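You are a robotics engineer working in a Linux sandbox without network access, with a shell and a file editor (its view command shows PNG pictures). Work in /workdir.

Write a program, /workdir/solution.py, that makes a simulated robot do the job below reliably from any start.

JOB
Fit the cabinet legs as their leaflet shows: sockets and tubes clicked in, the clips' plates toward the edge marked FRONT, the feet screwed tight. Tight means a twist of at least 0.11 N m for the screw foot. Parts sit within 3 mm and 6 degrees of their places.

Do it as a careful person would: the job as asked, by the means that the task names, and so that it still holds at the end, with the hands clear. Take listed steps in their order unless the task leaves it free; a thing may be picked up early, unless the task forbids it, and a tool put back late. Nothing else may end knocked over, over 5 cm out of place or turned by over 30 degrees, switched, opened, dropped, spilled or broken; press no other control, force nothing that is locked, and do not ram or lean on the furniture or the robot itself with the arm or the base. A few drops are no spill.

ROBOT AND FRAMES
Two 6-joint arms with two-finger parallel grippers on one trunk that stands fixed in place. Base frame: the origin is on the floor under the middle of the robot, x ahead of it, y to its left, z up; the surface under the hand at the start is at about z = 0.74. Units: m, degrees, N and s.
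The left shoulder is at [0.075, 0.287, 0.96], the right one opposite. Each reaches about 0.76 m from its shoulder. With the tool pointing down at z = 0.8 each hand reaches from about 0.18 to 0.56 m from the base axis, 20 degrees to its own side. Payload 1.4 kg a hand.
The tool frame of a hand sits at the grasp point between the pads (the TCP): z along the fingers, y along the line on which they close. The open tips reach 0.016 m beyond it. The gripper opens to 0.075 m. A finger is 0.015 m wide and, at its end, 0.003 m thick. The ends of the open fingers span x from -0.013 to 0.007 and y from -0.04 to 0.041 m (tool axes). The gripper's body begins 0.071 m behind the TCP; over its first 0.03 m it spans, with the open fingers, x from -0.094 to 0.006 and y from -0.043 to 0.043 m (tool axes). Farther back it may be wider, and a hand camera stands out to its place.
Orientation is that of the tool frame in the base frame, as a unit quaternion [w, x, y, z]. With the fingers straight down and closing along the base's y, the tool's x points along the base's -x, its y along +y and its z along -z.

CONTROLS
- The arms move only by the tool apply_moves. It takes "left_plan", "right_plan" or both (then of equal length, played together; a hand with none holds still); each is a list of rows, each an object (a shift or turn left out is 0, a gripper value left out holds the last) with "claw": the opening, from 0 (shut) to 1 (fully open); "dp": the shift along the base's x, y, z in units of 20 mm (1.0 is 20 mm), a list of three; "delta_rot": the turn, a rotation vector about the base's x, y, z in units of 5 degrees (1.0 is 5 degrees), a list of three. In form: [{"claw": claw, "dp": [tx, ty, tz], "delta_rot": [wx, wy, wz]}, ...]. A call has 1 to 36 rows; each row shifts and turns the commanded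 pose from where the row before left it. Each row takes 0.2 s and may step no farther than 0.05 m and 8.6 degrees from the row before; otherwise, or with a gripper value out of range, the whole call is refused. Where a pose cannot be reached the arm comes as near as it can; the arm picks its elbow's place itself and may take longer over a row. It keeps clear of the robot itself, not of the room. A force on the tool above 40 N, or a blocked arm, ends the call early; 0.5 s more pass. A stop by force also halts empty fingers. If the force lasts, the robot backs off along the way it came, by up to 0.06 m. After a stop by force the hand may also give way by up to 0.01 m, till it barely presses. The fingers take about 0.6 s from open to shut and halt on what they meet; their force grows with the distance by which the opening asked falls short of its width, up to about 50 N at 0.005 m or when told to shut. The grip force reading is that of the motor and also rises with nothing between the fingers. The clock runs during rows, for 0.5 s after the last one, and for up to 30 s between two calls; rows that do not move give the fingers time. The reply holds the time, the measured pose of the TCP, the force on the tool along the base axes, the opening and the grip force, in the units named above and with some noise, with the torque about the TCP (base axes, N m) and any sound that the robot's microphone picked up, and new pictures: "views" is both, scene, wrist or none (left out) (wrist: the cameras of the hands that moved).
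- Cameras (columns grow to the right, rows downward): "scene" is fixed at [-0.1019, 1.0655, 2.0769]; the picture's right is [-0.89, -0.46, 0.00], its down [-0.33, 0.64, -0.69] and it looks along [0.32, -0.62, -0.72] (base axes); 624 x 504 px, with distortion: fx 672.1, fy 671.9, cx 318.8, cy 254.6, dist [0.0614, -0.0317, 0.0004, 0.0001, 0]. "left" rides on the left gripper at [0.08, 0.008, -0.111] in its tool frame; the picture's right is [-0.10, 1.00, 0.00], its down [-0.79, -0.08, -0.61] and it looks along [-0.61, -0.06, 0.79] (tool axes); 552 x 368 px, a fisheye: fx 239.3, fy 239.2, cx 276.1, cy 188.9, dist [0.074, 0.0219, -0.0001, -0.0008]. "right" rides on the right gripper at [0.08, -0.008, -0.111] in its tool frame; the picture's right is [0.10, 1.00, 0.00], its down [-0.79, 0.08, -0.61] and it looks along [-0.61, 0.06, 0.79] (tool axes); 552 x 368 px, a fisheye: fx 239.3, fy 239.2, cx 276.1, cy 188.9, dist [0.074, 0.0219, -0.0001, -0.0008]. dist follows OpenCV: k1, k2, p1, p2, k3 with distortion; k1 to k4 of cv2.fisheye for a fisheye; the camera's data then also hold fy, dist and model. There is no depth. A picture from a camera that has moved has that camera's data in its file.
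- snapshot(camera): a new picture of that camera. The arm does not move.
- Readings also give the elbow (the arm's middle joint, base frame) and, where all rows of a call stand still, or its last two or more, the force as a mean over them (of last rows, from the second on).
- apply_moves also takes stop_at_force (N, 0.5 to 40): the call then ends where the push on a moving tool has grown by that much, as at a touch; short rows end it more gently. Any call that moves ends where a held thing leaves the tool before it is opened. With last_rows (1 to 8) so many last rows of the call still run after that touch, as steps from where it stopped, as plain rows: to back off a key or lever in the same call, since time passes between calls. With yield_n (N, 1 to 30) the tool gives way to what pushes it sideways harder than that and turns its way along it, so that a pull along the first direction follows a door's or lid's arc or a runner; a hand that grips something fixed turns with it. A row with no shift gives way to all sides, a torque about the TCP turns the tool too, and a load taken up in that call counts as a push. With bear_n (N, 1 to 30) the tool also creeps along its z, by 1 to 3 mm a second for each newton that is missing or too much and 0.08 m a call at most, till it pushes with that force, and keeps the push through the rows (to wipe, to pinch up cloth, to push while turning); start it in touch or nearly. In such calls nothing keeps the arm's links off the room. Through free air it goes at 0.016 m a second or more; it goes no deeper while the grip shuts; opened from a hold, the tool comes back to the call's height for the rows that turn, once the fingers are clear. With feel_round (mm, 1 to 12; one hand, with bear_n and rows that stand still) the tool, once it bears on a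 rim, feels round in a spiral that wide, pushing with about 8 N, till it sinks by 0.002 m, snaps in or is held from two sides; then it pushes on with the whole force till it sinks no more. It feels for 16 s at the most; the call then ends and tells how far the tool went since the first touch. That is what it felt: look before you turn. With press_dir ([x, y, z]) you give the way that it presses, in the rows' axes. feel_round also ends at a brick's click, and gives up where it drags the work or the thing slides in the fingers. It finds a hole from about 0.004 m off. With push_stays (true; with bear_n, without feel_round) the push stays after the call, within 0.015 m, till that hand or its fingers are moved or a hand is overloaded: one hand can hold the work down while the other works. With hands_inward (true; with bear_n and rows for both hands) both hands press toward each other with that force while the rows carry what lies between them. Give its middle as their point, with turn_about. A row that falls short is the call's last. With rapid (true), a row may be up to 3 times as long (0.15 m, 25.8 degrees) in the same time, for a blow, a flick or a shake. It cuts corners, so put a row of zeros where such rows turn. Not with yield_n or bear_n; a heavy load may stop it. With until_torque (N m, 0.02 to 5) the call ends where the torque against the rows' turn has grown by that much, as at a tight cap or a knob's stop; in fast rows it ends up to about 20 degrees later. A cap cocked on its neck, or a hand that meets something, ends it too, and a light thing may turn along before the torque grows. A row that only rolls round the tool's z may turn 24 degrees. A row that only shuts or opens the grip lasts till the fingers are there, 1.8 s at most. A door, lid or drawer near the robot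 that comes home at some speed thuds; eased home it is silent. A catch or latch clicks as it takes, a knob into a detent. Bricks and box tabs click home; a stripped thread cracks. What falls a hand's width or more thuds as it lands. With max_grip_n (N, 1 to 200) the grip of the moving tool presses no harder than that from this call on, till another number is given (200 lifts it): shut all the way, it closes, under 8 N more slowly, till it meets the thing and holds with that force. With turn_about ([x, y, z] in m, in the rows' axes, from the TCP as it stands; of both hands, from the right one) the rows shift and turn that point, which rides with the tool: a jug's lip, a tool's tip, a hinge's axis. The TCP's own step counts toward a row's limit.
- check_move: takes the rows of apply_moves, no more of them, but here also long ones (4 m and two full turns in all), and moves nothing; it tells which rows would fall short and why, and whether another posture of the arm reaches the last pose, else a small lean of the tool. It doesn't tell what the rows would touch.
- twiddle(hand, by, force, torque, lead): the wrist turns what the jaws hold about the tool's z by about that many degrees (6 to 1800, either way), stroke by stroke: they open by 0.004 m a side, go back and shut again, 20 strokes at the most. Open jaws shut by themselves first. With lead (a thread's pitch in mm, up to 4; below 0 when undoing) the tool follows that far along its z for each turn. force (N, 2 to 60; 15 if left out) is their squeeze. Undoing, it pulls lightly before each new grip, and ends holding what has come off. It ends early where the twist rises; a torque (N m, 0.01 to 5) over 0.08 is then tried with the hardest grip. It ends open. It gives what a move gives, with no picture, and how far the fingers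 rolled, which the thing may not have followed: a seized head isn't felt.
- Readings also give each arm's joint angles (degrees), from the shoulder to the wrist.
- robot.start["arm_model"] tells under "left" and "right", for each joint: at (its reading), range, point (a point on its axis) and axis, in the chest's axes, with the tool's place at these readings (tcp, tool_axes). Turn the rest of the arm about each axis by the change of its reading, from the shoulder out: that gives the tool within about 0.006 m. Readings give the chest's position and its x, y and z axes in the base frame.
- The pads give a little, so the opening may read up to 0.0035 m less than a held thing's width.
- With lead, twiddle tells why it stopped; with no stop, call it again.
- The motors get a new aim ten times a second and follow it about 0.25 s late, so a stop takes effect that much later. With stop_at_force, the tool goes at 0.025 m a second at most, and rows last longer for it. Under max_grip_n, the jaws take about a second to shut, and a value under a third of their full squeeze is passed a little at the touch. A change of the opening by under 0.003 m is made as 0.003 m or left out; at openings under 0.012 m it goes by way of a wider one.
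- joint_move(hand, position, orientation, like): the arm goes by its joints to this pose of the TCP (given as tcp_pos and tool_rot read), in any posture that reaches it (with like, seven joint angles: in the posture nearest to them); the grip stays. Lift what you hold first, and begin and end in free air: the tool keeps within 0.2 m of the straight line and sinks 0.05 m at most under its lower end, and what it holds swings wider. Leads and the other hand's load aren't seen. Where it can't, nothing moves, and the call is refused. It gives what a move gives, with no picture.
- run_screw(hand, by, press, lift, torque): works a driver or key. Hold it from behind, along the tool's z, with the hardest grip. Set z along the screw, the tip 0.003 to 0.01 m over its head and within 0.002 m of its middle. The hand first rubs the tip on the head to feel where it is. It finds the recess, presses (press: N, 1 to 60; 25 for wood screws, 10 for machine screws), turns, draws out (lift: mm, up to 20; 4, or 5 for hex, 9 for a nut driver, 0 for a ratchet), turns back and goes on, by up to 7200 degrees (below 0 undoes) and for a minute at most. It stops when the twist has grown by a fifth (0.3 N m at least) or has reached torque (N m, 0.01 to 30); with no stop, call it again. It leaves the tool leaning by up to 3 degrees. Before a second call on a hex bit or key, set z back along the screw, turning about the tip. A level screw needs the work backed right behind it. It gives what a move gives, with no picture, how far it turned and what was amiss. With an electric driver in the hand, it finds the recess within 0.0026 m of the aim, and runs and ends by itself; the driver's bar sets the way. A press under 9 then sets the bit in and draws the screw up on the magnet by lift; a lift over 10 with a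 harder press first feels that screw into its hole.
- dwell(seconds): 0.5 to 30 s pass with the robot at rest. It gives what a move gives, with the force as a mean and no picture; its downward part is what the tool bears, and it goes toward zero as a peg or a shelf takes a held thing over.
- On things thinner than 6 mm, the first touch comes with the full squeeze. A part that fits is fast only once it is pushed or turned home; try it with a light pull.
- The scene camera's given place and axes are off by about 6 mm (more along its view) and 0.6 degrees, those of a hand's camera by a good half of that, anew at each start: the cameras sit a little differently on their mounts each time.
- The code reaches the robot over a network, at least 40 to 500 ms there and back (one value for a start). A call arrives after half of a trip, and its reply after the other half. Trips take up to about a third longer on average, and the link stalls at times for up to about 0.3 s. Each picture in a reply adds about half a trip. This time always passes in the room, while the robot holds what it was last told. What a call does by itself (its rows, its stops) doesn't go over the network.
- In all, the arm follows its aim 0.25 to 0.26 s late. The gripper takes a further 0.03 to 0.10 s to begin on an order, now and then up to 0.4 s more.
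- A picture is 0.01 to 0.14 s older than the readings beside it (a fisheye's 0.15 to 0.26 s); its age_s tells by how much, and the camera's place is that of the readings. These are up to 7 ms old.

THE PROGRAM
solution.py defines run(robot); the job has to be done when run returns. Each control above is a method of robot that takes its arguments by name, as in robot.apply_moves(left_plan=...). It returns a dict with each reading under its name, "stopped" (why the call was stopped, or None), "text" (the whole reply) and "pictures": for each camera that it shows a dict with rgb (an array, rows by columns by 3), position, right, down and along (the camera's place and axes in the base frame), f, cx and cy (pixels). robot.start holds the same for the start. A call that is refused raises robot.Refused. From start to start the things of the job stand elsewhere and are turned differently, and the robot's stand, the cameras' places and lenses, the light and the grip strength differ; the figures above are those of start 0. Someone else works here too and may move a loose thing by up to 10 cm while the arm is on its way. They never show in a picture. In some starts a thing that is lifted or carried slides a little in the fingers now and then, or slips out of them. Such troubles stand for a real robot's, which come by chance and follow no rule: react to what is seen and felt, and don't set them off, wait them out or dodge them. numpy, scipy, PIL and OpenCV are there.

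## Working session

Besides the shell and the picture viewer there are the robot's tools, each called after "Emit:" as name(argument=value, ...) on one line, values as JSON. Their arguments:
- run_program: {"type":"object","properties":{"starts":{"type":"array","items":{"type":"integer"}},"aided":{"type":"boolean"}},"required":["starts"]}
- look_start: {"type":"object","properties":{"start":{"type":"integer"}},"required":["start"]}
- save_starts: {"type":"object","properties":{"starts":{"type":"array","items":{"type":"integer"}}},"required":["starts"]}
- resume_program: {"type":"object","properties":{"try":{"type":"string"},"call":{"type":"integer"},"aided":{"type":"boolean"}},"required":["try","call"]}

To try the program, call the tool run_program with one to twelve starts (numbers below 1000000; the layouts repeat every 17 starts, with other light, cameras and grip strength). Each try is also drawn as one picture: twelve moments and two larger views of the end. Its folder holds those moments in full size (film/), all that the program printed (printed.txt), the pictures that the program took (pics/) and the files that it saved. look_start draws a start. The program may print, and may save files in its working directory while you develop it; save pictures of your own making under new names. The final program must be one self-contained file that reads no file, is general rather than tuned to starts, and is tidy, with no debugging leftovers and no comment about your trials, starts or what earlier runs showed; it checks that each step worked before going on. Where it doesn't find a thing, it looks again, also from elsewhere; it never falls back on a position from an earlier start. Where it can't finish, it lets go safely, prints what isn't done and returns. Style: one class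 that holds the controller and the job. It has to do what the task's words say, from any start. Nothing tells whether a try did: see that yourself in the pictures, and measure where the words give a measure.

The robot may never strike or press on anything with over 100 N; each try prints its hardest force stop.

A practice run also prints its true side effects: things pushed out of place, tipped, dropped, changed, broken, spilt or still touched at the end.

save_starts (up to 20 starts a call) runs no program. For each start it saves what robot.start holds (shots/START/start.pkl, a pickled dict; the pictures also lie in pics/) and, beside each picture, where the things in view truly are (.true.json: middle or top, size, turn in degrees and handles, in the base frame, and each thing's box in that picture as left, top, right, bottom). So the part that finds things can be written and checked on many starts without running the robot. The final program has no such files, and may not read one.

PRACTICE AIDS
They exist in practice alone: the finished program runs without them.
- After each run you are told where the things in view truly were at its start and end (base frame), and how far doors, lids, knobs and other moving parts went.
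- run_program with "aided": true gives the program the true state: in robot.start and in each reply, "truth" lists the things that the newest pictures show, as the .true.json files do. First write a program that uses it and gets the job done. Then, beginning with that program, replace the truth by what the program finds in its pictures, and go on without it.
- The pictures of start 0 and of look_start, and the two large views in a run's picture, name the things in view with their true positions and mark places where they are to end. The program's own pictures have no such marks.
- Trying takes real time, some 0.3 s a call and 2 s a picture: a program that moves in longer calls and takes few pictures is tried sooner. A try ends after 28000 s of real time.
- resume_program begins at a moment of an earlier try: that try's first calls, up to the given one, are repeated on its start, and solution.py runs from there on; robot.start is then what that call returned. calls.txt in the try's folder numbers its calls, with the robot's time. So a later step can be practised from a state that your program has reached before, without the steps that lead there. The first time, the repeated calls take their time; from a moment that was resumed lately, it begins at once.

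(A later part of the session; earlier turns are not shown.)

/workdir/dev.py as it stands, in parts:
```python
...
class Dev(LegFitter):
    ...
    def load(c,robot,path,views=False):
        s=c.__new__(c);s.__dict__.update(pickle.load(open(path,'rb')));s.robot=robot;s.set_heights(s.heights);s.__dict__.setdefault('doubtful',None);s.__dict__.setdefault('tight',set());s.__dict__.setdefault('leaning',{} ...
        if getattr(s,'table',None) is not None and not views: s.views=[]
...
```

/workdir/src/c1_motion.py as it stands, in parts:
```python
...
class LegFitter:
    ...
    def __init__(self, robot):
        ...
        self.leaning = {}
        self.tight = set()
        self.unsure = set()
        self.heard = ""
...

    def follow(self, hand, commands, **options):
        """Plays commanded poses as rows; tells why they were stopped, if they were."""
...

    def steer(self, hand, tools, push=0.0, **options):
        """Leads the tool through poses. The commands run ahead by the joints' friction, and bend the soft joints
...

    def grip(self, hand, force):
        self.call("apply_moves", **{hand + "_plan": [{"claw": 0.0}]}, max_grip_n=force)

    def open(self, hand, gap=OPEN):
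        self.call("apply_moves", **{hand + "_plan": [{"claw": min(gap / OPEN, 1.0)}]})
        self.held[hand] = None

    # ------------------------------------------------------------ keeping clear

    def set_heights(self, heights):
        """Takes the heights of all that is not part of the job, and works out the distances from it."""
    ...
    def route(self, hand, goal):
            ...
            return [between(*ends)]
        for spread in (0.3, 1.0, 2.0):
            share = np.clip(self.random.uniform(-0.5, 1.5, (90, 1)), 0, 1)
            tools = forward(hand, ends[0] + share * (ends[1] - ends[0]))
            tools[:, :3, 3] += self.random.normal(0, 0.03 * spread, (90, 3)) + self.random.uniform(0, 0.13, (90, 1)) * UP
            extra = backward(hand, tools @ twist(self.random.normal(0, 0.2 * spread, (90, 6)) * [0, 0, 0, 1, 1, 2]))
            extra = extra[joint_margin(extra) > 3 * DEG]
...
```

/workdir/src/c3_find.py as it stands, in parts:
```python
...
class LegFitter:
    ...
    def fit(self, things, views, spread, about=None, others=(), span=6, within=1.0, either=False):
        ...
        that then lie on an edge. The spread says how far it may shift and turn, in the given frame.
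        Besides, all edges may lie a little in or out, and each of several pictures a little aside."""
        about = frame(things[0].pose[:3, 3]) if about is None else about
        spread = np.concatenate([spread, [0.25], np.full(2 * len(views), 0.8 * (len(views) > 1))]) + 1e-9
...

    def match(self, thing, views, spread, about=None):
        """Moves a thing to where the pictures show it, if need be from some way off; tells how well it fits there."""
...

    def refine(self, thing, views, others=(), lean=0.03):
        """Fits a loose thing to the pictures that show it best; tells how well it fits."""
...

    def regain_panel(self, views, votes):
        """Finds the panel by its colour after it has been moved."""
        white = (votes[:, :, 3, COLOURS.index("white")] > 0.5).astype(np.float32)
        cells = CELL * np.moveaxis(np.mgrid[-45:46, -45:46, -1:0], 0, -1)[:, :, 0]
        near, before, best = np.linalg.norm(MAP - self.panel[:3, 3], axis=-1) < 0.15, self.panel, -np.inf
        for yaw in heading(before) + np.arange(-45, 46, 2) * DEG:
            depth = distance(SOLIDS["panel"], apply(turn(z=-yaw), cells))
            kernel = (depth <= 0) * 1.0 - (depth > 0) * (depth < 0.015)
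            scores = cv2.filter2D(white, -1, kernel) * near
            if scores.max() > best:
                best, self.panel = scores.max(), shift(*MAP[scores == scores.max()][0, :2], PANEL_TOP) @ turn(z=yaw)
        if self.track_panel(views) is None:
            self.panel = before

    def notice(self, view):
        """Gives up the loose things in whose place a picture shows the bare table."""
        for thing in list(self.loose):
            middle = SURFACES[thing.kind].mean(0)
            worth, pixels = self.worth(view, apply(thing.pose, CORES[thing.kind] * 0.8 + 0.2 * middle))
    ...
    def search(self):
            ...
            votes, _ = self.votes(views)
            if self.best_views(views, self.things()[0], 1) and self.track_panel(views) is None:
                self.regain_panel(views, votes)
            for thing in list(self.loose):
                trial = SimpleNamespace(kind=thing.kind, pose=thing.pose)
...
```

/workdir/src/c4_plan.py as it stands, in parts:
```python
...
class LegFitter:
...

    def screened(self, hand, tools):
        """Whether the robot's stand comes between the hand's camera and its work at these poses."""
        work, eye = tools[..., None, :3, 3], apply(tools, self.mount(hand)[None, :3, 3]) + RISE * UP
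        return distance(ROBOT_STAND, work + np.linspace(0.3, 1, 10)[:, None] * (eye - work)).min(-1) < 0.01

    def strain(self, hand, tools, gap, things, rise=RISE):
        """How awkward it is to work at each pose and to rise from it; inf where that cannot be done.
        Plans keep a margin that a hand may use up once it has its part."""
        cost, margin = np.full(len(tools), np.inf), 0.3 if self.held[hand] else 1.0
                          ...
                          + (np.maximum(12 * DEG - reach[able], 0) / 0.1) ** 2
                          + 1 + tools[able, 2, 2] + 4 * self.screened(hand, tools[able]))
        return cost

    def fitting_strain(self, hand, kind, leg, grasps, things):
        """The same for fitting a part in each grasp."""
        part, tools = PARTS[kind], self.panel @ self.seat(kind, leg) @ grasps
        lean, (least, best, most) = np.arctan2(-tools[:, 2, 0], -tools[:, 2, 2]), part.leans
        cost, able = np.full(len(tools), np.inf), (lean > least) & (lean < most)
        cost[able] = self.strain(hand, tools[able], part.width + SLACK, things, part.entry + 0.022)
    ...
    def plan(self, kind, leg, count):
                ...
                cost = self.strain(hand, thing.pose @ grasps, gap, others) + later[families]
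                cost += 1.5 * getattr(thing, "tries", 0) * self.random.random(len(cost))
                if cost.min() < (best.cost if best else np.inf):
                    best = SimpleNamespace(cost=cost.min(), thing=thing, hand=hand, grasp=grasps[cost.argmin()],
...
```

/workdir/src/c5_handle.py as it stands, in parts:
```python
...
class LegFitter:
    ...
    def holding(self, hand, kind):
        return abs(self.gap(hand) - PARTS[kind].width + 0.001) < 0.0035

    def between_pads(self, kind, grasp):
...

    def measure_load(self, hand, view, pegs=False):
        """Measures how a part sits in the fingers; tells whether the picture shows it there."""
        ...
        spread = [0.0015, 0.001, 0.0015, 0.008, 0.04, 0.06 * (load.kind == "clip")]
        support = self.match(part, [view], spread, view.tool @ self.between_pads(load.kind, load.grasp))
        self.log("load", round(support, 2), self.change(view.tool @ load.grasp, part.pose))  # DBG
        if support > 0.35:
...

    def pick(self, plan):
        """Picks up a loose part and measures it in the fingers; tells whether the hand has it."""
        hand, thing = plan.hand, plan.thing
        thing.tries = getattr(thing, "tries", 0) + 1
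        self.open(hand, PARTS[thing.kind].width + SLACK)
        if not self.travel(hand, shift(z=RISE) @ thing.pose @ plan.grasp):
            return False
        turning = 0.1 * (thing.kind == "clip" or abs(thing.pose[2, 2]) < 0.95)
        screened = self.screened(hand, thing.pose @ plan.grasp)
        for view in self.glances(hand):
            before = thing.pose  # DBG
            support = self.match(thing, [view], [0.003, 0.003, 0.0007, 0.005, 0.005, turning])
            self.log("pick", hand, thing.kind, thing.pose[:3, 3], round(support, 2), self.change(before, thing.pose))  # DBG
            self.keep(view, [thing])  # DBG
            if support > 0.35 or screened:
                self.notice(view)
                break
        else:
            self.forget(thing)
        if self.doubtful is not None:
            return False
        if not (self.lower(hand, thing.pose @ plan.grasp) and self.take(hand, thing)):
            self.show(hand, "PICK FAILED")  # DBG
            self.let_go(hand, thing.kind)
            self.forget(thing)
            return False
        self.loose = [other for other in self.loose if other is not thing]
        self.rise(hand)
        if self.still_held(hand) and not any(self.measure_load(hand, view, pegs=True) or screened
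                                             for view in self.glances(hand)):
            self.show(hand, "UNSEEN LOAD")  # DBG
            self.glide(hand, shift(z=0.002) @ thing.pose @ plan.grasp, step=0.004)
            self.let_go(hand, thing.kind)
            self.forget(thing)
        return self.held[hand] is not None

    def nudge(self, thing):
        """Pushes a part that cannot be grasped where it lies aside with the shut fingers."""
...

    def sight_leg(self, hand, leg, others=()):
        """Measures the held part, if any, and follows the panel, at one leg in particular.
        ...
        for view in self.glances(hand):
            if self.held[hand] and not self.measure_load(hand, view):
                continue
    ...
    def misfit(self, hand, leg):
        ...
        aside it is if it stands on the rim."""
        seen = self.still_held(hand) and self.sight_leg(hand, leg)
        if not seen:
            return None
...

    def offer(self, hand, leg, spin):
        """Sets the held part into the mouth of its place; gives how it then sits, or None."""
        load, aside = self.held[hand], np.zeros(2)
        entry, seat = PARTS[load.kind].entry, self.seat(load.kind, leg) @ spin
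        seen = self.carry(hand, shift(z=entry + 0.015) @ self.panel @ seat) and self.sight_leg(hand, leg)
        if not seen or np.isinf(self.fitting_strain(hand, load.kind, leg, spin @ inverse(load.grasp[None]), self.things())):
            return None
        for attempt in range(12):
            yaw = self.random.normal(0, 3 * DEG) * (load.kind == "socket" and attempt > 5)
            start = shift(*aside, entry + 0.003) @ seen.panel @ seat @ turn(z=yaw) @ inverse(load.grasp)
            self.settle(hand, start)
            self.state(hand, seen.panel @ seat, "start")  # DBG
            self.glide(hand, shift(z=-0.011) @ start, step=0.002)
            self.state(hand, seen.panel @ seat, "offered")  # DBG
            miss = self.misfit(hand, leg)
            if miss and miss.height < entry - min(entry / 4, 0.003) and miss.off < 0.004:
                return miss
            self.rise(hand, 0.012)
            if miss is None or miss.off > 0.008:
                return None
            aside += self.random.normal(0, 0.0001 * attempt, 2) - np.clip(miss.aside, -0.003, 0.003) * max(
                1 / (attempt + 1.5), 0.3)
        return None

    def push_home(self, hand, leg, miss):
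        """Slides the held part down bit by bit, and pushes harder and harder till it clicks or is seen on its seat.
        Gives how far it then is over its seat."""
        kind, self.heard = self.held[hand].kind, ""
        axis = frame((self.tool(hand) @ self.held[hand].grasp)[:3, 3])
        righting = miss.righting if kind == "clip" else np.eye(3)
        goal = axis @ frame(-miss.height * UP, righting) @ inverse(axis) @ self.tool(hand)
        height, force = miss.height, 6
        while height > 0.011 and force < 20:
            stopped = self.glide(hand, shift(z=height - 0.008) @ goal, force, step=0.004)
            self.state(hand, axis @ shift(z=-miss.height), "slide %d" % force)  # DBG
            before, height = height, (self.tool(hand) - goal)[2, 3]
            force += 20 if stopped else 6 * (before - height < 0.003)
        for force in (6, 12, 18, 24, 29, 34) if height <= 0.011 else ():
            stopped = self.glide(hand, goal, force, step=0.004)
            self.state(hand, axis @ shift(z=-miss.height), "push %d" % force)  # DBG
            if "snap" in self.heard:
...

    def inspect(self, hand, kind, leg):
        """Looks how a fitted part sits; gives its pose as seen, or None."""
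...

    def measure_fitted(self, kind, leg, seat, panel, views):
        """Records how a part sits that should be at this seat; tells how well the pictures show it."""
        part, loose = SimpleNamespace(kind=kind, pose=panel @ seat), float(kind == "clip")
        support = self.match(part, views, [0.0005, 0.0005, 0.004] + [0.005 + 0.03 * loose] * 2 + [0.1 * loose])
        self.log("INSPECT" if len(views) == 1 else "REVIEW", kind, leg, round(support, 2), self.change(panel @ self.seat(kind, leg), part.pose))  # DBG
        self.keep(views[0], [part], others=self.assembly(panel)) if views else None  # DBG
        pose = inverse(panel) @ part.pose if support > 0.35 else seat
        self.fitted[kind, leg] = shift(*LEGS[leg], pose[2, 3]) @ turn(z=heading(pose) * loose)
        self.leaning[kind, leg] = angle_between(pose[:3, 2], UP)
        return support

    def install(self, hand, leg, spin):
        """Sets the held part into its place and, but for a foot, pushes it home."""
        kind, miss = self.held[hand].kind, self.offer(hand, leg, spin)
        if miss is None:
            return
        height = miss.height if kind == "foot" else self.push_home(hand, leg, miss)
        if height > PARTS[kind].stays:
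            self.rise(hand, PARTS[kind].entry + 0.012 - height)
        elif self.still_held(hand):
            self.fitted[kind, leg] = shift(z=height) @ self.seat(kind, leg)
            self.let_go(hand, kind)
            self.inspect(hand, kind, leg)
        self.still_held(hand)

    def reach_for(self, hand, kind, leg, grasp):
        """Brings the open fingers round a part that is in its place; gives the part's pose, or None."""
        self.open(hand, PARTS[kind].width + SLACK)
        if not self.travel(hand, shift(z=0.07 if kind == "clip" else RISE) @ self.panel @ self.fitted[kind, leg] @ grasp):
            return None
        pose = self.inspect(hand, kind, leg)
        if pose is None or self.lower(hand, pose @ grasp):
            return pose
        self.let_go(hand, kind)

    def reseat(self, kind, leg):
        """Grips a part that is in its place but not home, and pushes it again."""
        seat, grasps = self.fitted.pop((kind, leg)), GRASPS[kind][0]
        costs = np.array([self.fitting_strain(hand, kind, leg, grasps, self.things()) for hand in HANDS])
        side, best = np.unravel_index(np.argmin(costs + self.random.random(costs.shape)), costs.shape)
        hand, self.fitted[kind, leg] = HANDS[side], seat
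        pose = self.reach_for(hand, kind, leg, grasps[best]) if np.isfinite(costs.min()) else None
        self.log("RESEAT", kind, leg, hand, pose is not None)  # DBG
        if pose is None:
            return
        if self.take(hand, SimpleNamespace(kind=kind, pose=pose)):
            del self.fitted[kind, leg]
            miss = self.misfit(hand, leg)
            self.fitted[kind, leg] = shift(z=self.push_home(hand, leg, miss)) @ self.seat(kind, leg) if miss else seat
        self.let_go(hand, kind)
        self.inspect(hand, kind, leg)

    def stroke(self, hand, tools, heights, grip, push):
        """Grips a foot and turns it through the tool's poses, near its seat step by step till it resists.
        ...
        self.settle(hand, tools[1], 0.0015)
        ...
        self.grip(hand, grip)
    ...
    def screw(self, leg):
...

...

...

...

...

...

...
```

```bash
cd /workdir && cp -r src src_033 && python3 - <<'E'
from ed import *
f='src/c1_motion.py'
sub(f,'''        self.tight = set()
''','''        self.fast = set()
        self.mishaps = []
''')
between(f,'    def follow(self','    def steer(','''    def move(self, hand, plan, **options):
        """Plays rows; tells why they were stopped, if they were."""
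        stopped = self.call("apply_moves", **{hand + "_plan": plan}, **options)["stopped"]
        if stopped:
            self.show(hand, "STOP")  # DBG
            self.aim[hand] = self.reading(hand)
        return stopped

    def follow(self, hand, commands, **options):
        """Plays commanded poses; tells why they were stopped, if they were."""
        last, rows = self.aim[hand], []
        for command in commands:
            step = untwist(inverse(last) @ command)
            count = int(max(np.linalg.norm(step[:3]) / 0.045, np.linalg.norm(step[3:]) / (8.3 * DEG))) + 1
            rows += list(blend(last, command, np.arange(1, count + 1) / count))
            last = command
        for first in range(0, len(rows), 36):
            poses = [self.aim[hand]] + rows[first:first + 36]
            stopped = self.move(hand, [{"dp": ((b[:3, 3] - a[:3, 3]) / 0.02).tolist(),
                                        "delta_rot": (rotvec(b[:3, :3] @ a[:3, :3].T) / (5 * DEG)).tolist()}
                                       for a, b in zip(poses, poses[1:])], **options)
            if stopped:
                return stopped
            self.aim[hand] = poses[-1]
        return None

''')
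between(f,'    def grip(self','    # ------------------------------------------------------------ keeping','''    def grip(self, hand, force):
        self.move(hand, [{"claw": 0.0}], max_grip_n=force)

    def open(self, hand, gap=OPEN):
        self.held[hand] = None
        for _ in range(3):
            if not self.move(hand, [{"claw": min(gap / OPEN, 1.0)}]):
                break

''')
sub(f,'''        for spread in (0.3, 1.0, 2.0):
''','''        for spread, inward in ((0.3, 0.0), (1.0, 0.2), (0.5, 0.5), (2.0, 0.3)):
''')
sub(f,'''            tools[:, :3, 3] += self.random.normal(0, 0.03 * spread, (90, 3)) + self.random.uniform(0, 0.13, (90, 1)) * UP
''','''            tools[:, :2, 3] += self.random.uniform(0, inward, (90, 1)) * (ARM_BASE[hand] - tools[:, :3, 3])[:, :2]
            tools[:, :3, 3] += self.random.normal(0, 0.03 * spread, (90, 3))
            tools[:, 2, 3] += self.random.uniform(0, 0.13, 90)
''')
E
python3 build.py; sed -i "s/s.__dict__.setdefault('tight',set());/s.__dict__.setdefault('fast',set());s.__dict__.setdefault('mishaps',[]);/" dev.py; python3 st4.py | tail -5
```

```text
[-54.2204  36.7033 117.973  -31.5797  98.2294   4.0001] [0.02] 3 2.1661243438720703
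[-59.4625  36.7652 117.7495 -31.1598  79.3936  -8.2382] [0.02] 3 1.3364527225494385
[-64.1957  38.5419 112.5698 -23.1603  61.4928 -21.747 ] [0.02] 2 1.9793012142181396
[-67.6988  42.5067 101.7589  -5.8523  46.265  -39.2494] [0.009] 2 1.1690700054168701
[-69.6853  50.5793  82.6129  24.1217  35.8558 -64.0471] [0.0066] 2 2.0069141387939453
```

```bash
cd /workdir && python3 - <<'E'
from ed import *
f='src/c3_find.py'
between(f,'    def match(self','    def refine(','''    def match(self, thing, views, spread, about=None, either=False):
        """Moves a thing to where the pictures show it, if need be from some way off; tells how well it fits there."""
        others = self.things(but=thing)
        move, support = self.fit([thing], views, spread, about, others, 5, either=either)
        if support < 0.55:
            move, support = max((move, support), self.fit([thing], views, 2.5 * np.array(spread), about, others, 14),
                                key=lambda result: result[1])
        if support > 0.3:
            thing.pose = move @ thing.pose
        return support

''')
sub(f,'''        Besides, all edges may lie a little in or out, and each of several pictures a little aside."""''',
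'''        Besides, all edges may lie a little in or out, and each of several pictures a little aside.
        With either, a thing may also be paler than its ground, as in its own shadow."""''')
between(f,'    def regain_panel(','    def notice(','''    def regain_panel(self, views, votes):
        """Finds the panel by its colour after it has been moved; tells whether it did."""
        white = (votes[:, :, 3, COLOURS.index("white")] > 0.5).astype(np.float32)
        cells = CELL * np.moveaxis(np.mgrid[-45:46, -45:46, -1:0], 0, -1)[:, :, 0]
        before, guesses = self.panel, []
        far = np.linalg.norm(MAP - before[:3, 3], axis=-1)
        for yaw in heading(before) + np.arange(-88, 89, 2) * DEG:
            depth = distance(SOLIDS["panel"], apply(turn(z=-yaw), cells))
            scores = cv2.filter2D(white, -1, (depth <= 0) * 1.0 - (depth > 0) * (depth < 0.015)) * (far < 0.25)
            place = MAP.reshape(-1, 3)[(scores - 200 * far).argmax()]
            guesses.append((scores.max() - 20 * abs(yaw - heading(before)), shift(*place[:2], PANEL_TOP) @ turn(z=yaw)))
        for _, self.panel in sorted(guesses, key=lambda guess: -guess[0])[:5]:
            if self.track_panel(views) is not None:
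                return True
        self.panel = before
        return False

''')
sub(f,'''            if self.best_views(views, self.things()[0], 1) and self.track_panel(views) is None:
                self.regain_panel(views, votes)
''','''            if (self.best_views(views, self.things()[0], 1) and self.track_panel(views) is None
                    and not self.regain_panel(views, votes) and radius < 1):
                continue
''')

f='src/c4_plan.py'
between(f,'    def screened(','    def strain(','''    def screened(self, hand, tools):
        """Whether the robot's stand comes between the hand's camera and its work at these poses."""
        work, eye = tools[..., None, :3, 3], apply(tools, self.mount(hand)[None, :3, 3]) + RISE * UP
        along = np.linspace(0.3, 1, 10)
        return (distance(ROBOT_STAND, work + along[:, None] * (eye - work)) < 0.045 - 0.035 * along).any(-1)

''')
sub(f,'''                          + 1 + tools[able, 2, 2] + 4 * self.screened(hand, tools[able]))
        return cost
''','''                          + 1 + tools[able, 2, 2] + 4 * self.screened(hand, tools[able]))
        for pose in self.mishaps[hand]:
            cost += 1.5 * np.exp(-(((tools - pose)[:, :3] * [2, 2, 2, 25]) ** 2).sum((1, 2)))
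        return cost
''')
sub(f,'''        Plans keep a margin that a hand may use up once it has its part."""''','''        Plans keep a margin that a hand may use up once it has its part, and shun poses that have failed."""''')
sub(f,'''    def fitting_strain(self, hand, kind, leg, grasps, things):
        """The same for fitting a part in each grasp."""''','''    def fitting_strain(self, hand, kind, leg, grasps, things, leans=None):
        """The same for fitting a part in each grasp."""''')
sub(f,'''-tools[:, 2, 2]), part.leans
''','''-tools[:, 2, 2]), np.multiply(leans or part.leans, DEG)
''')
sub(f,'''                cost += 1.5 * getattr(thing, "tries", 0) * self.random.random(len(cost))
''','')
f='src/c1_motion.py'
sub(f,'self.mishaps = []','self.mishaps = {hand: [] for hand in HANDS}')
f='src/model.py'
between(f,'HOME = ','PITCH = ','''HOME = 0.0012  # a part that is no higher over its seat is home
UPRIGHT = (-22, 10, 52)  # the least, the best and the greatest lean of the tool for a push, in degrees

# How each part is held and fitted: the width between the pads, the height of their touch on the part and how far
# beyond the TCP it lies, the grip; its turns that look the same; the height of its seat over the panel; how far
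# over the seat it first meets its place, and how far over it it may be let go; the tool's leans in fitting it.
PARTS = {
    "socket": SimpleNamespace(width=0.0377, height=0.030, beyond=0.007, grip=50, symmetry=4, seat=-0.009,
                              entry=0.009, stays=0.007, leans=(18, 35, 52)),
    "tube": SimpleNamespace(width=0.0317, height=0.068, beyond=0.005, grip=50, symmetry=24, seat=0.005,
                            entry=0.0235, stays=0.018, leans=UPRIGHT),
    "clip": SimpleNamespace(width=0.0418, height=0.011, beyond=0.0105, grip=50, symmetry=1, seat=0.0286,
                            entry=0.0607, stays=0.056, leans=(-22, 10, 42)),
    "foot": SimpleNamespace(width=0.0477, height=0.031, beyond=0.009, grip=30, symmetry=24, seat=0.0702,
                            entry=0.019, stays=0.017, leans=(-22, 5, 52))}
SLACK = 0.018  # the fingers open by so much more than a part's width
RISE = 0.035  # the hand comes and goes so high over its work
PEG_CIRCLE = 0.02
PUSHES = (6, 12, 18, 24, 29, 34)
TIME_LIMIT = 6000
''')
sub('dev.py',"s.__dict__.setdefault('mishaps',[])","s.__dict__.setdefault('mishaps',{h:[] for h in HANDS})")
E
grep -n "clip" runs/028_start57/dbg.txt | grep -i "misfit\|inspect" | head -20
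```

```text
210:#429 1000s    MISFIT clip [-1.1 -1.2 60.1] [-1.6 -1.5] -0.1
216:#437 1013s    MISFIT clip [ 0.2  1.  55.7] [-3.5 -1. ] -0.2
223:#441 1021s    MISFIT clip [-0.2 -0.  -0.7] [-45.5 -24. ] -0.2
226:#445 1027s INSPECT clip 1 0.65 0.1 -0.0 -0.5 -0.0 0.0 0.0
239:#466 1069s    MISFIT clip [-3.7  3.1 58.6] [-4.8  3.6] 0.1
245:#472 1079s INSPECT clip 0 0.19 0.0 0.0 0.0 0.0 0.0 0.0
```

```bash
cd /workdir && python3 - <<'E'
from ed import *
f='src/c5_handle.py'
sub(f,'''        return abs(self.gap(hand) - PARTS[kind].width + 0.001) < 0.0035
''','''        return abs(self.gap(hand) - PARTS[kind].width + 0.001) < 0.0035 and self.reply[hand + "_gripper_force"] > 3
''')
sub(f,'def measure_load(self, hand, view, pegs=False):','def measure_load(self, hand, view, pegs=False, either=False):')
sub(f,'self.between_pads(load.kind, load.grasp))\n        self.log("load"','self.between_pads(load.kind, load.grasp), either)\n        self.log("load"')
between(f,'    def pick(self','    def nudge(','''    def pick(self, plan):
        """Picks up a loose part and measures it in the fingers; tells whether the hand has it."""
        hand, thing = plan.hand, plan.thing
        self.open(hand, PARTS[thing.kind].width + SLACK)
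        if not self.travel(hand, shift(z=RISE) @ thing.pose @ plan.grasp):
            return False
        turning = 0.1 * (thing.kind == "clip" or abs(thing.pose[2, 2]) < 0.95)
        screened = self.screened(hand, thing.pose @ plan.grasp)
        for view in self.glances(hand):
            before = thing.pose  # DBG
            support = self.match(thing, [view], [0.003, 0.003, 0.0007, 0.005, 0.005, turning])
            self.log("pick", hand, thing.kind, thing.pose[:3, 3], round(support, 2), self.change(before, thing.pose), "screened" * int(screened))  # DBG
            self.keep(view, [thing])  # DBG
            if support > 0.35 or screened:
                self.notice(view)
                break
        else:
            self.forget(thing)
        if self.doubtful is not None:
            return False
        if not (self.lower(hand, thing.pose @ plan.grasp) and self.take(hand, thing)):
            self.show(hand, "PICK FAILED")  # DBG
            self.let_go(hand, thing.kind)
            self.forget(thing)
            return False
        self.loose = [other for other in self.loose if other is not thing]
        self.rise(hand)
        if self.still_held(hand) and not any(self.measure_load(hand, view, pegs=True) or screened
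                                             for view in self.glances(hand)):
            self.show(hand, "UNSEEN LOAD")  # DBG
            self.glide(hand, shift(z=0.002) @ thing.pose @ plan.grasp, step=0.004)
            self.let_go(hand, thing.kind)
            self.forget(thing)
        return self.held[hand] is not None

''')
sub(f,'def sight_leg(self, hand, leg, others=()):','def sight_leg(self, hand, leg, others=(), shaded=False):')
sub(f,'if self.held[hand] and not self.measure_load(hand, view):','if self.held[hand] and not self.measure_load(hand, view, either=shaded):')
sub(f,'seen = self.still_held(hand) and self.sight_leg(hand, leg)\n','seen = self.still_held(hand) and self.sight_leg(hand, leg, shaded=self.held[hand].kind == "socket")\n')
between(f,'    def offer(self','    def inspect(','''    def offer(self, hand, leg, spin):
        """Sets the held part into the mouth of its place, trying the likeliest spots and turns one after another.
        Gives how it then sits, or None."""
        load, self.heard = self.held[hand], ""
        entry, seat, pegged = PARTS[load.kind].entry, self.seat(load.kind, leg) @ spin, load.kind == "socket"
        seen = self.carry(hand, shift(z=entry + 0.015) @ self.panel @ seat) and self.sight_leg(hand, leg)
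        if not seen or np.isinf(self.fitting_strain(hand, load.kind, leg, spin @ inverse(load.grasp[None]), self.things())):
            return None
        spots, drift = 0.0005 * np.moveaxis(np.mgrid[-9:10, -9:10, -2:3], 0, -1), np.zeros(2)
        likeliest = -0.001 * pegged * unit(self.tool(hand)[:3, 0] * [1, 1, 0])
        chances = np.exp(-0.5 * (((spots - likeliest) / [0.0012, 0.0012, 0.0005 * pegged + 1e-5]) ** 2).sum(-1))
        for attempt in range(14):
            *aside, twisted = spots.reshape(-1, 3)[ndimage.gaussian_filter(chances, (2, 2, 0.7)).argmax()]
            start = (shift(*aside - drift, entry + 0.003) @ seen.panel @ seat @ turn(z=twisted / PEG_CIRCLE)
                     @ inverse(load.grasp))
            self.settle(hand, start)
            self.state(hand, seen.panel @ seat, "start %.1f %.1f %.1f" % (1e3 * aside[0], 1e3 * aside[1], twisted / PEG_CIRCLE / DEG))  # DBG
            self.glide(hand, shift(z=-0.011) @ start, step=0.002)
            self.state(hand, seen.panel @ seat, "offered")  # DBG
            if "snap" in self.heard:
                return SimpleNamespace(height=0.0)
            miss = self.misfit(hand, leg)
            if miss and miss.height < entry - min(entry / 4, 0.003) and miss.off < 0.004:
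                return miss
            self.rise(hand, 0.012)
            if miss is None or miss.off > 0.008:
                return None
            drift += np.clip(miss.aside - aside, -0.003, 0.003) * max(1 / (attempt + 1.5), 0.3)
            chances *= 1 - 0.9 * np.exp(-(((spots - [*miss.aside, twisted]) / 0.001) ** 2).sum(-1) ** 2)
        return None

    def press(self, hand, goal, forces):
        """Pushes the tool toward a pose harder and harder, till something clicks; gives the last force as it reads."""
        for force in forces:
            if "snap" in self.heard or self.glide(hand, goal, force, step=0.004):
                break
            self.state(hand, goal @ (self.held[hand].grasp if self.held[hand] else np.eye(4)), "push %d" % force)  # DBG
        return self.reply[hand + "_force"][2]

    def push_home(self, hand, leg, miss, most):
        """Slides the held part down bit by bit and pushes it home with at most so many newtons.
        Gives how far it then is over its seat."""
        kind = self.held[hand].kind
        axis = frame((self.tool(hand) @ self.held[hand].grasp)[:3, 3])
        righting = miss.righting if kind == "clip" else np.eye(3)
        goal = axis @ frame(-miss.height * UP, righting) @ inverse(axis) @ self.tool(hand)
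        height, force = miss.height, 6
        while height > 0.011 and force < 20:
            stopped = self.glide(hand, shift(z=height - 0.008) @ goal, force, step=0.004)
            self.state(hand, axis @ shift(z=-miss.height), "slide %d" % force)  # DBG
            before, height = height, (self.tool(hand) - goal)[2, 3]
            force += 20 if stopped else 6 * (before - height < 0.003)
        force = self.press(hand, goal, [force for force in PUSHES if force <= most and height <= 0.011])
        self.glide(hand, shift(z=0.003) @ self.tool(hand))
        if "snap" not in self.heard:
            miss = self.misfit(hand, leg)
            height = miss.height if miss else min(height, PARTS[kind].stays)
        if "snap" in self.heard or (most == PUSHES[-1] and force > 27 and height < HOME):
            self.fast.add((kind, leg))
            return 0.0
        return height

    def release(self, hand, leg, height):
        """Lets the held part go in its place and looks how it sits; one that is not far enough in is lifted off."""
        if not self.still_held(hand):
            return
        kind = self.held[hand].kind
        if (kind, leg) not in self.fast and kind in CLICKING or height > PARTS[kind].stays:
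            self.mishaps[hand].append(self.tool(hand))
        if height > PARTS[kind].stays:
            self.rise(hand, PARTS[kind].entry + 0.012 - height)
            self.still_held(hand)
        else:
            self.fitted[kind, leg] = shift(z=height) @ self.seat(kind, leg)
            self.let_go(hand, kind)
            self.inspect(hand, kind, leg)

''')
between(f,'    def measure_fitted(self','    def reach_for(','''    def measure_fitted(self, kind, leg, seat, panel, views):
        """Records how a part sits that should be at this seat; tells how well the pictures show it."""
        part, loose = SimpleNamespace(kind=kind, pose=panel @ seat), float(kind == "clip")
        support = self.match(part, views, [0.0005, 0.0005, 0.004] + [0.005 + 0.03 * loose] * 2 + [0.1 * loose])
        self.log("INSPECT" if len(views) == 1 else "REVIEW", kind, leg, round(support, 2), self.change(panel @ self.seat(kind, leg), part.pose))  # DBG
        self.keep(views[0], [part], others=self.assembly(panel)) if views else None  # DBG
        pose = inverse(panel) @ part.pose if support > 0.35 else seat
        self.fitted[kind, leg] = shift(*LEGS[leg], pose[2, 3]) @ turn(z=heading(pose) * loose)
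        self.leaning[kind, leg] = angle_between(pose[:3, 2], UP)
        if self.height(kind, leg) > 0.003:
            self.fast.discard((kind, leg))
        return support

    def install(self, hand, leg, spin):
        """Sets the held part into its place and, but for a foot, pushes it home. A socket, which is held aslant
        to show its pegs, gets only a moderate push in this grasp."""
        kind, grasp = self.held[hand].kind, self.held[hand].grasp
        self.fast.discard((kind, leg))
        miss = self.offer(hand, leg, spin)
        if miss is None:
            self.mishaps[hand].append(self.panel @ self.seat(kind, leg) @ spin @ inverse(grasp))
        elif kind == "foot":
            self.release(hand, leg, miss.height)
        else:
            self.release(hand, leg, self.push_home(hand, leg, miss, PUSHES[-1] if kind == "tube" else 18))

''')
between(f,'    def reach_for(self','    def stroke(','''    def reach_for(self, hand, kind, leg, grasp):
        """Brings the open fingers round a part that is in its place; gives the part's pose, or None."""
        self.open(hand, PARTS[kind].width + SLACK)
        goal = self.panel @ self.fitted[kind, leg] @ grasp
        if self.travel(hand, shift(z=0.07 if kind == "clip" else RISE) @ goal):
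            pose = self.inspect(hand, kind, leg)
            if pose is not None and self.lower(hand, pose @ grasp):
                return pose
            if pose is not None:
                self.let_go(hand, kind)
        self.mishaps[hand].append(goal)
        return None

    def reseat(self, kind, leg):
        """Grips a part that is in its place but not home, from as straight above as may be, and pushes it again."""
        seat, grasps = self.fitted.pop((kind, leg)), GRASPS[kind][0]
        costs = np.array([self.fitting_strain(hand, kind, leg, grasps, self.things(), UPRIGHT) for hand in HANDS])
        side, best = np.unravel_index(costs.argmin(), costs.shape)
        hand, self.fitted[kind, leg] = HANDS[side], seat
        pose = self.reach_for(hand, kind, leg, grasps[best]) if np.isfinite(costs.min()) else None
        self.log("RESEAT", kind, leg, hand, pose is not None, "%.1f %.0f" % (costs.min(), np.arctan2(-grasps[best][2, 0], -grasps[best][2, 2]) / DEG))  # DBG
        if pose is None:
            return
        self.heard = ""
        if not self.take(hand, SimpleNamespace(kind=kind, pose=pose)):
            self.mishaps[hand].append(self.tool(hand))
            self.let_go(hand, kind)
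            self.unsure.add(leg)
            return
        del self.fitted[kind, leg]
        miss = self.misfit(hand, leg)
        self.release(hand, leg, self.push_home(hand, leg, miss, PUSHES[-1]) if miss else 0.002)
        self.unload(hand)

''')
sub(f,'''            if down and resists and resisted and angles[step] < 50 * DEG:
                self.tight.add(leg)
                break
            resisted, seated = resists, seated + down * angles[step]
        self.let_go(hand, "foot")
''','''            if down and resists and resisted and angles[step] < 50 * DEG:
                self.fast.add(("foot", leg))
                break
            resisted, seated = resists, seated + down * angles[step]
        else:
            self.log("STALLED", leg)  # DBG
            self.mishaps[hand].append(self.tool(hand))
            self.unsure.add(leg)
            self.heard = ""
            self.grip(hand, PARTS["foot"].grip)
            self.press(hand, self.tool(hand), PUSHES[:-1] if self.holding(hand, "foot") else ())
            self.glide(hand, shift(z=0.003) @ self.tool(hand))
        self.let_go(hand, "foot")
''')
between(f,'    def done(self','    def undone(','''    def done(self, kind, leg):
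        if (kind, leg) not in self.fitted:
            return False
        if kind != "clip":
            return (kind, leg) in self.fast
        turned = np.hypot(heading(self.fitted[kind, leg]), self.leaning.get((kind, leg), 0.0))
        return self.height(kind, leg) < 0.002 and turned < 3.5 * DEG

''')
between(f,'    def bring(self','    def prepare(','''    def bring(self, kind, leg):
        """Picks up a part, and fits it or puts it where it can be grasped better; tells whether there was a way."""
        plan = self.plan(kind, leg, 45) or self.plan(kind, leg, 150)
        self.log("plan", kind, leg, plan and "%s %.1f %.0f" % (plan.hand, plan.cost, np.arctan2(-plan.grasp[2, 0], -plan.grasp[2, 2]) / DEG))  # DBG
        if plan is None:
            return False
        hand = plan.hand
        if not self.pick(plan):
            self.mishaps[hand].append(plan.thing.pose @ plan.grasp)
            return True
        stations = self.best_stations(hand, plan.stations, plan.onward)
        for _ in range(2):
            cost, spin = self.best_fitting(hand, leg) if self.held[hand] else (np.inf, None)
            if cost < (stations[0][0] if stations else np.inf):
                self.install(hand, leg, spin)
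            if self.held[hand] and self.doubtful is not None:
                self.search()
                stations = []
        for _, pose in stations[:8]:
            if self.held[hand]:
                self.put_down(hand, pose)
        self.unload(hand)
        return True

    def fit_all(self, kind):
        """Works on the parts of one kind till all are home; tells whether they are."""
        setbacks = 0
        for _ in range(15 * COUNTS[kind]):
            if self.doubtful is not None:
                self.search()
            if self.unsure:
                self.review(sorted(self.unsure))
                continue
            legs = self.undone(kind)
            if not legs or setbacks > 9 or self.reply["time_s"] > TIME_LIMIT:
                break
            leg = legs[setbacks % len(legs)]
            self.mark(kind, leg)  # DBG
            if (kind, leg) in self.fitted:
                self.screw(leg) if kind == "foot" else self.reseat(kind, leg)
                setbacks += not self.done(kind, leg)
            elif not self.bring(kind, leg):
                setbacks += 1
                cramped = [thing for thing in self.loose
                           if thing.kind == kind and self.picking_strain(thing, thing.pose) > 3 / setbacks]
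                if cramped:
                    self.nudge(cramped[setbacks % len(cramped)])
                elif self.missing(kind):
                    self.doubtful = self.panel[:3, 3]
        return not self.undone(kind)

''')
sub(f,'self.tight.discard(leg)','self.fast.discard((kind, leg))')
sub('src/model.py','COUNTS = ','CLICKING = ("socket", "tube")\nCOUNTS = ')
open('/workdir/dev.py','a').write('''    def mark(s,kind,leg):
        if s.robot is None: return
        import os;os.makedirs('st',exist_ok=True)
        d={k:v for k,v in s.__dict__.items() if k not in('robot','field','record','moves','views','truth0')};d['views']=[]
        d['reply']={k:v for k,v in s.reply.items() if k!='pictures'}
        pickle.dump(d,open('st/%04d_%s%d.pkl'%(s.calls,kind,leg),'wb'))
''')
E
python3 build.py; python3 -c "import full"; grep -n "tight\|tries" src/*.py; grep -h "gap 0.0" runs/0*/dbg.txt | grep -o "gap 0.0[0-9]* [0-9][0-9.]* " | sort | uniq -c | sort -rn | head -20
```

```text
src/c5_handle.py:526:        print("Not done: " + ", ".join(left) if left else "All four legs are fitted and tight.")
      9 gap 0.056 0.1 
      8 gap 0.031 49.7 
      7 gap 0.0466 50.0 
      6 gap 0.0406 27.0 
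      6 gap 0.031 49.8 
      6 gap 0.0 11.7 
      5 gap 0.056 0.0 
      5 gap 0.0467 30.2 
      5 gap 0.0466 50.3 
      5 gap 0.031 49.9 
      5 gap 0.0 11.6 
      5 gap 0.0 11.5 
      4 gap 0.075 0.0 
      4 gap 0.0563 49.9 
      4 gap 0.0562 49.1 
      4 gap 0.0406 26.9 
      4 gap 0.0366 28.4 
      4 gap 0.0 12.0 
      4 gap 0.0 11.9 
      4 gap 0.0 11.8 
```

```bash
cd /workdir && python3 - <<'E'
from ed import *
f='src/c5_handle.py'
between(f,'        height, force = miss.height, 6','        self.glide(hand, shift(z=0.003) @ self.tool(hand))\n        if "snap" not','''        height, forces = miss.height, [force for force in PUSHES if force <= most]
        while height > 0.011 and forces and forces[0] <= 24:
            stopped = self.glide(hand, shift(z=height - 0.008) @ goal, forces[0], step=0.004)
            self.state(hand, axis @ shift(z=-miss.height), "slide %d" % forces[0])  # DBG
            before, height = height, (self.tool(hand) - goal)[2, 3]
            forces = [] if stopped else forces[int(before - height < 0.003):]
        force = self.press(hand, goal, [] if height > 0.011 else forces if kind in CLICKING else forces[:3])
''')
sub(f,'''        if (kind, leg) not in self.fast and kind in CLICKING or height > PARTS[kind].stays:
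            self.mishaps[hand].append(self.tool(hand))
''','')
between(f,'        if miss is None:\n            self.mishaps','    def reach_for(','''        if miss and kind == "foot":
            self.release(hand, leg, miss.height)
        elif miss:
            self.release(hand, leg, self.push_home(hand, leg, miss, 18 if kind == "socket" else PUSHES[-1]))
        if self.held[hand]:
            self.mishaps[hand].append(self.panel @ self.seat(kind, leg) @ spin @ inverse(grasp))

''')
between(f,'    def reach_for(','    def reseat(','''    def reach_for(self, hand, kind, leg, grasp):
        """Brings the open fingers round a part that is in its place; gives the part's pose, or None.
        Should it have to be done again, another grasp is preferred."""
        goal = self.panel @ self.fitted[kind, leg] @ grasp
        self.mishaps[hand].append(goal)
        self.open(hand, PARTS[kind].width + SLACK)
        if not self.travel(hand, shift(z=0.07 if kind == "clip" else RISE) @ goal):
            return None
        pose = self.inspect(hand, kind, leg)
        if pose is None or self.lower(hand, pose @ grasp):
            return pose
        self.let_go(hand, kind)
        return None

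''')
sub(f,'''            self.mishaps[hand].append(self.tool(hand))
            self.let_go(hand, kind)
            self.unsure.add(leg)
''','''            self.let_go(hand, kind)
            self.unsure.add(leg)
''')
sub(f,'''            self.mishaps[hand].append(self.tool(hand))
            self.unsure.add(leg)
            self.heard = ""
''','''            self.unsure.add(leg)
            self.heard = ""
''')
sub(f,'''        setbacks = 0
''','''        setbacks, self.mishaps = 0, {hand: [] for hand in HANDS}
''')
E
python3 build.py; python3 -c "import full"; python3 build.py final; python3 -m pyflakes solution.py 2>&1 | head; wc solution.py; awk 'length>120' solution.py | wc -l; cp drv_full.py solution.py
```

```text
python3.13: No module named pyflakes
  1939  12468 103828 solution.py
5
```

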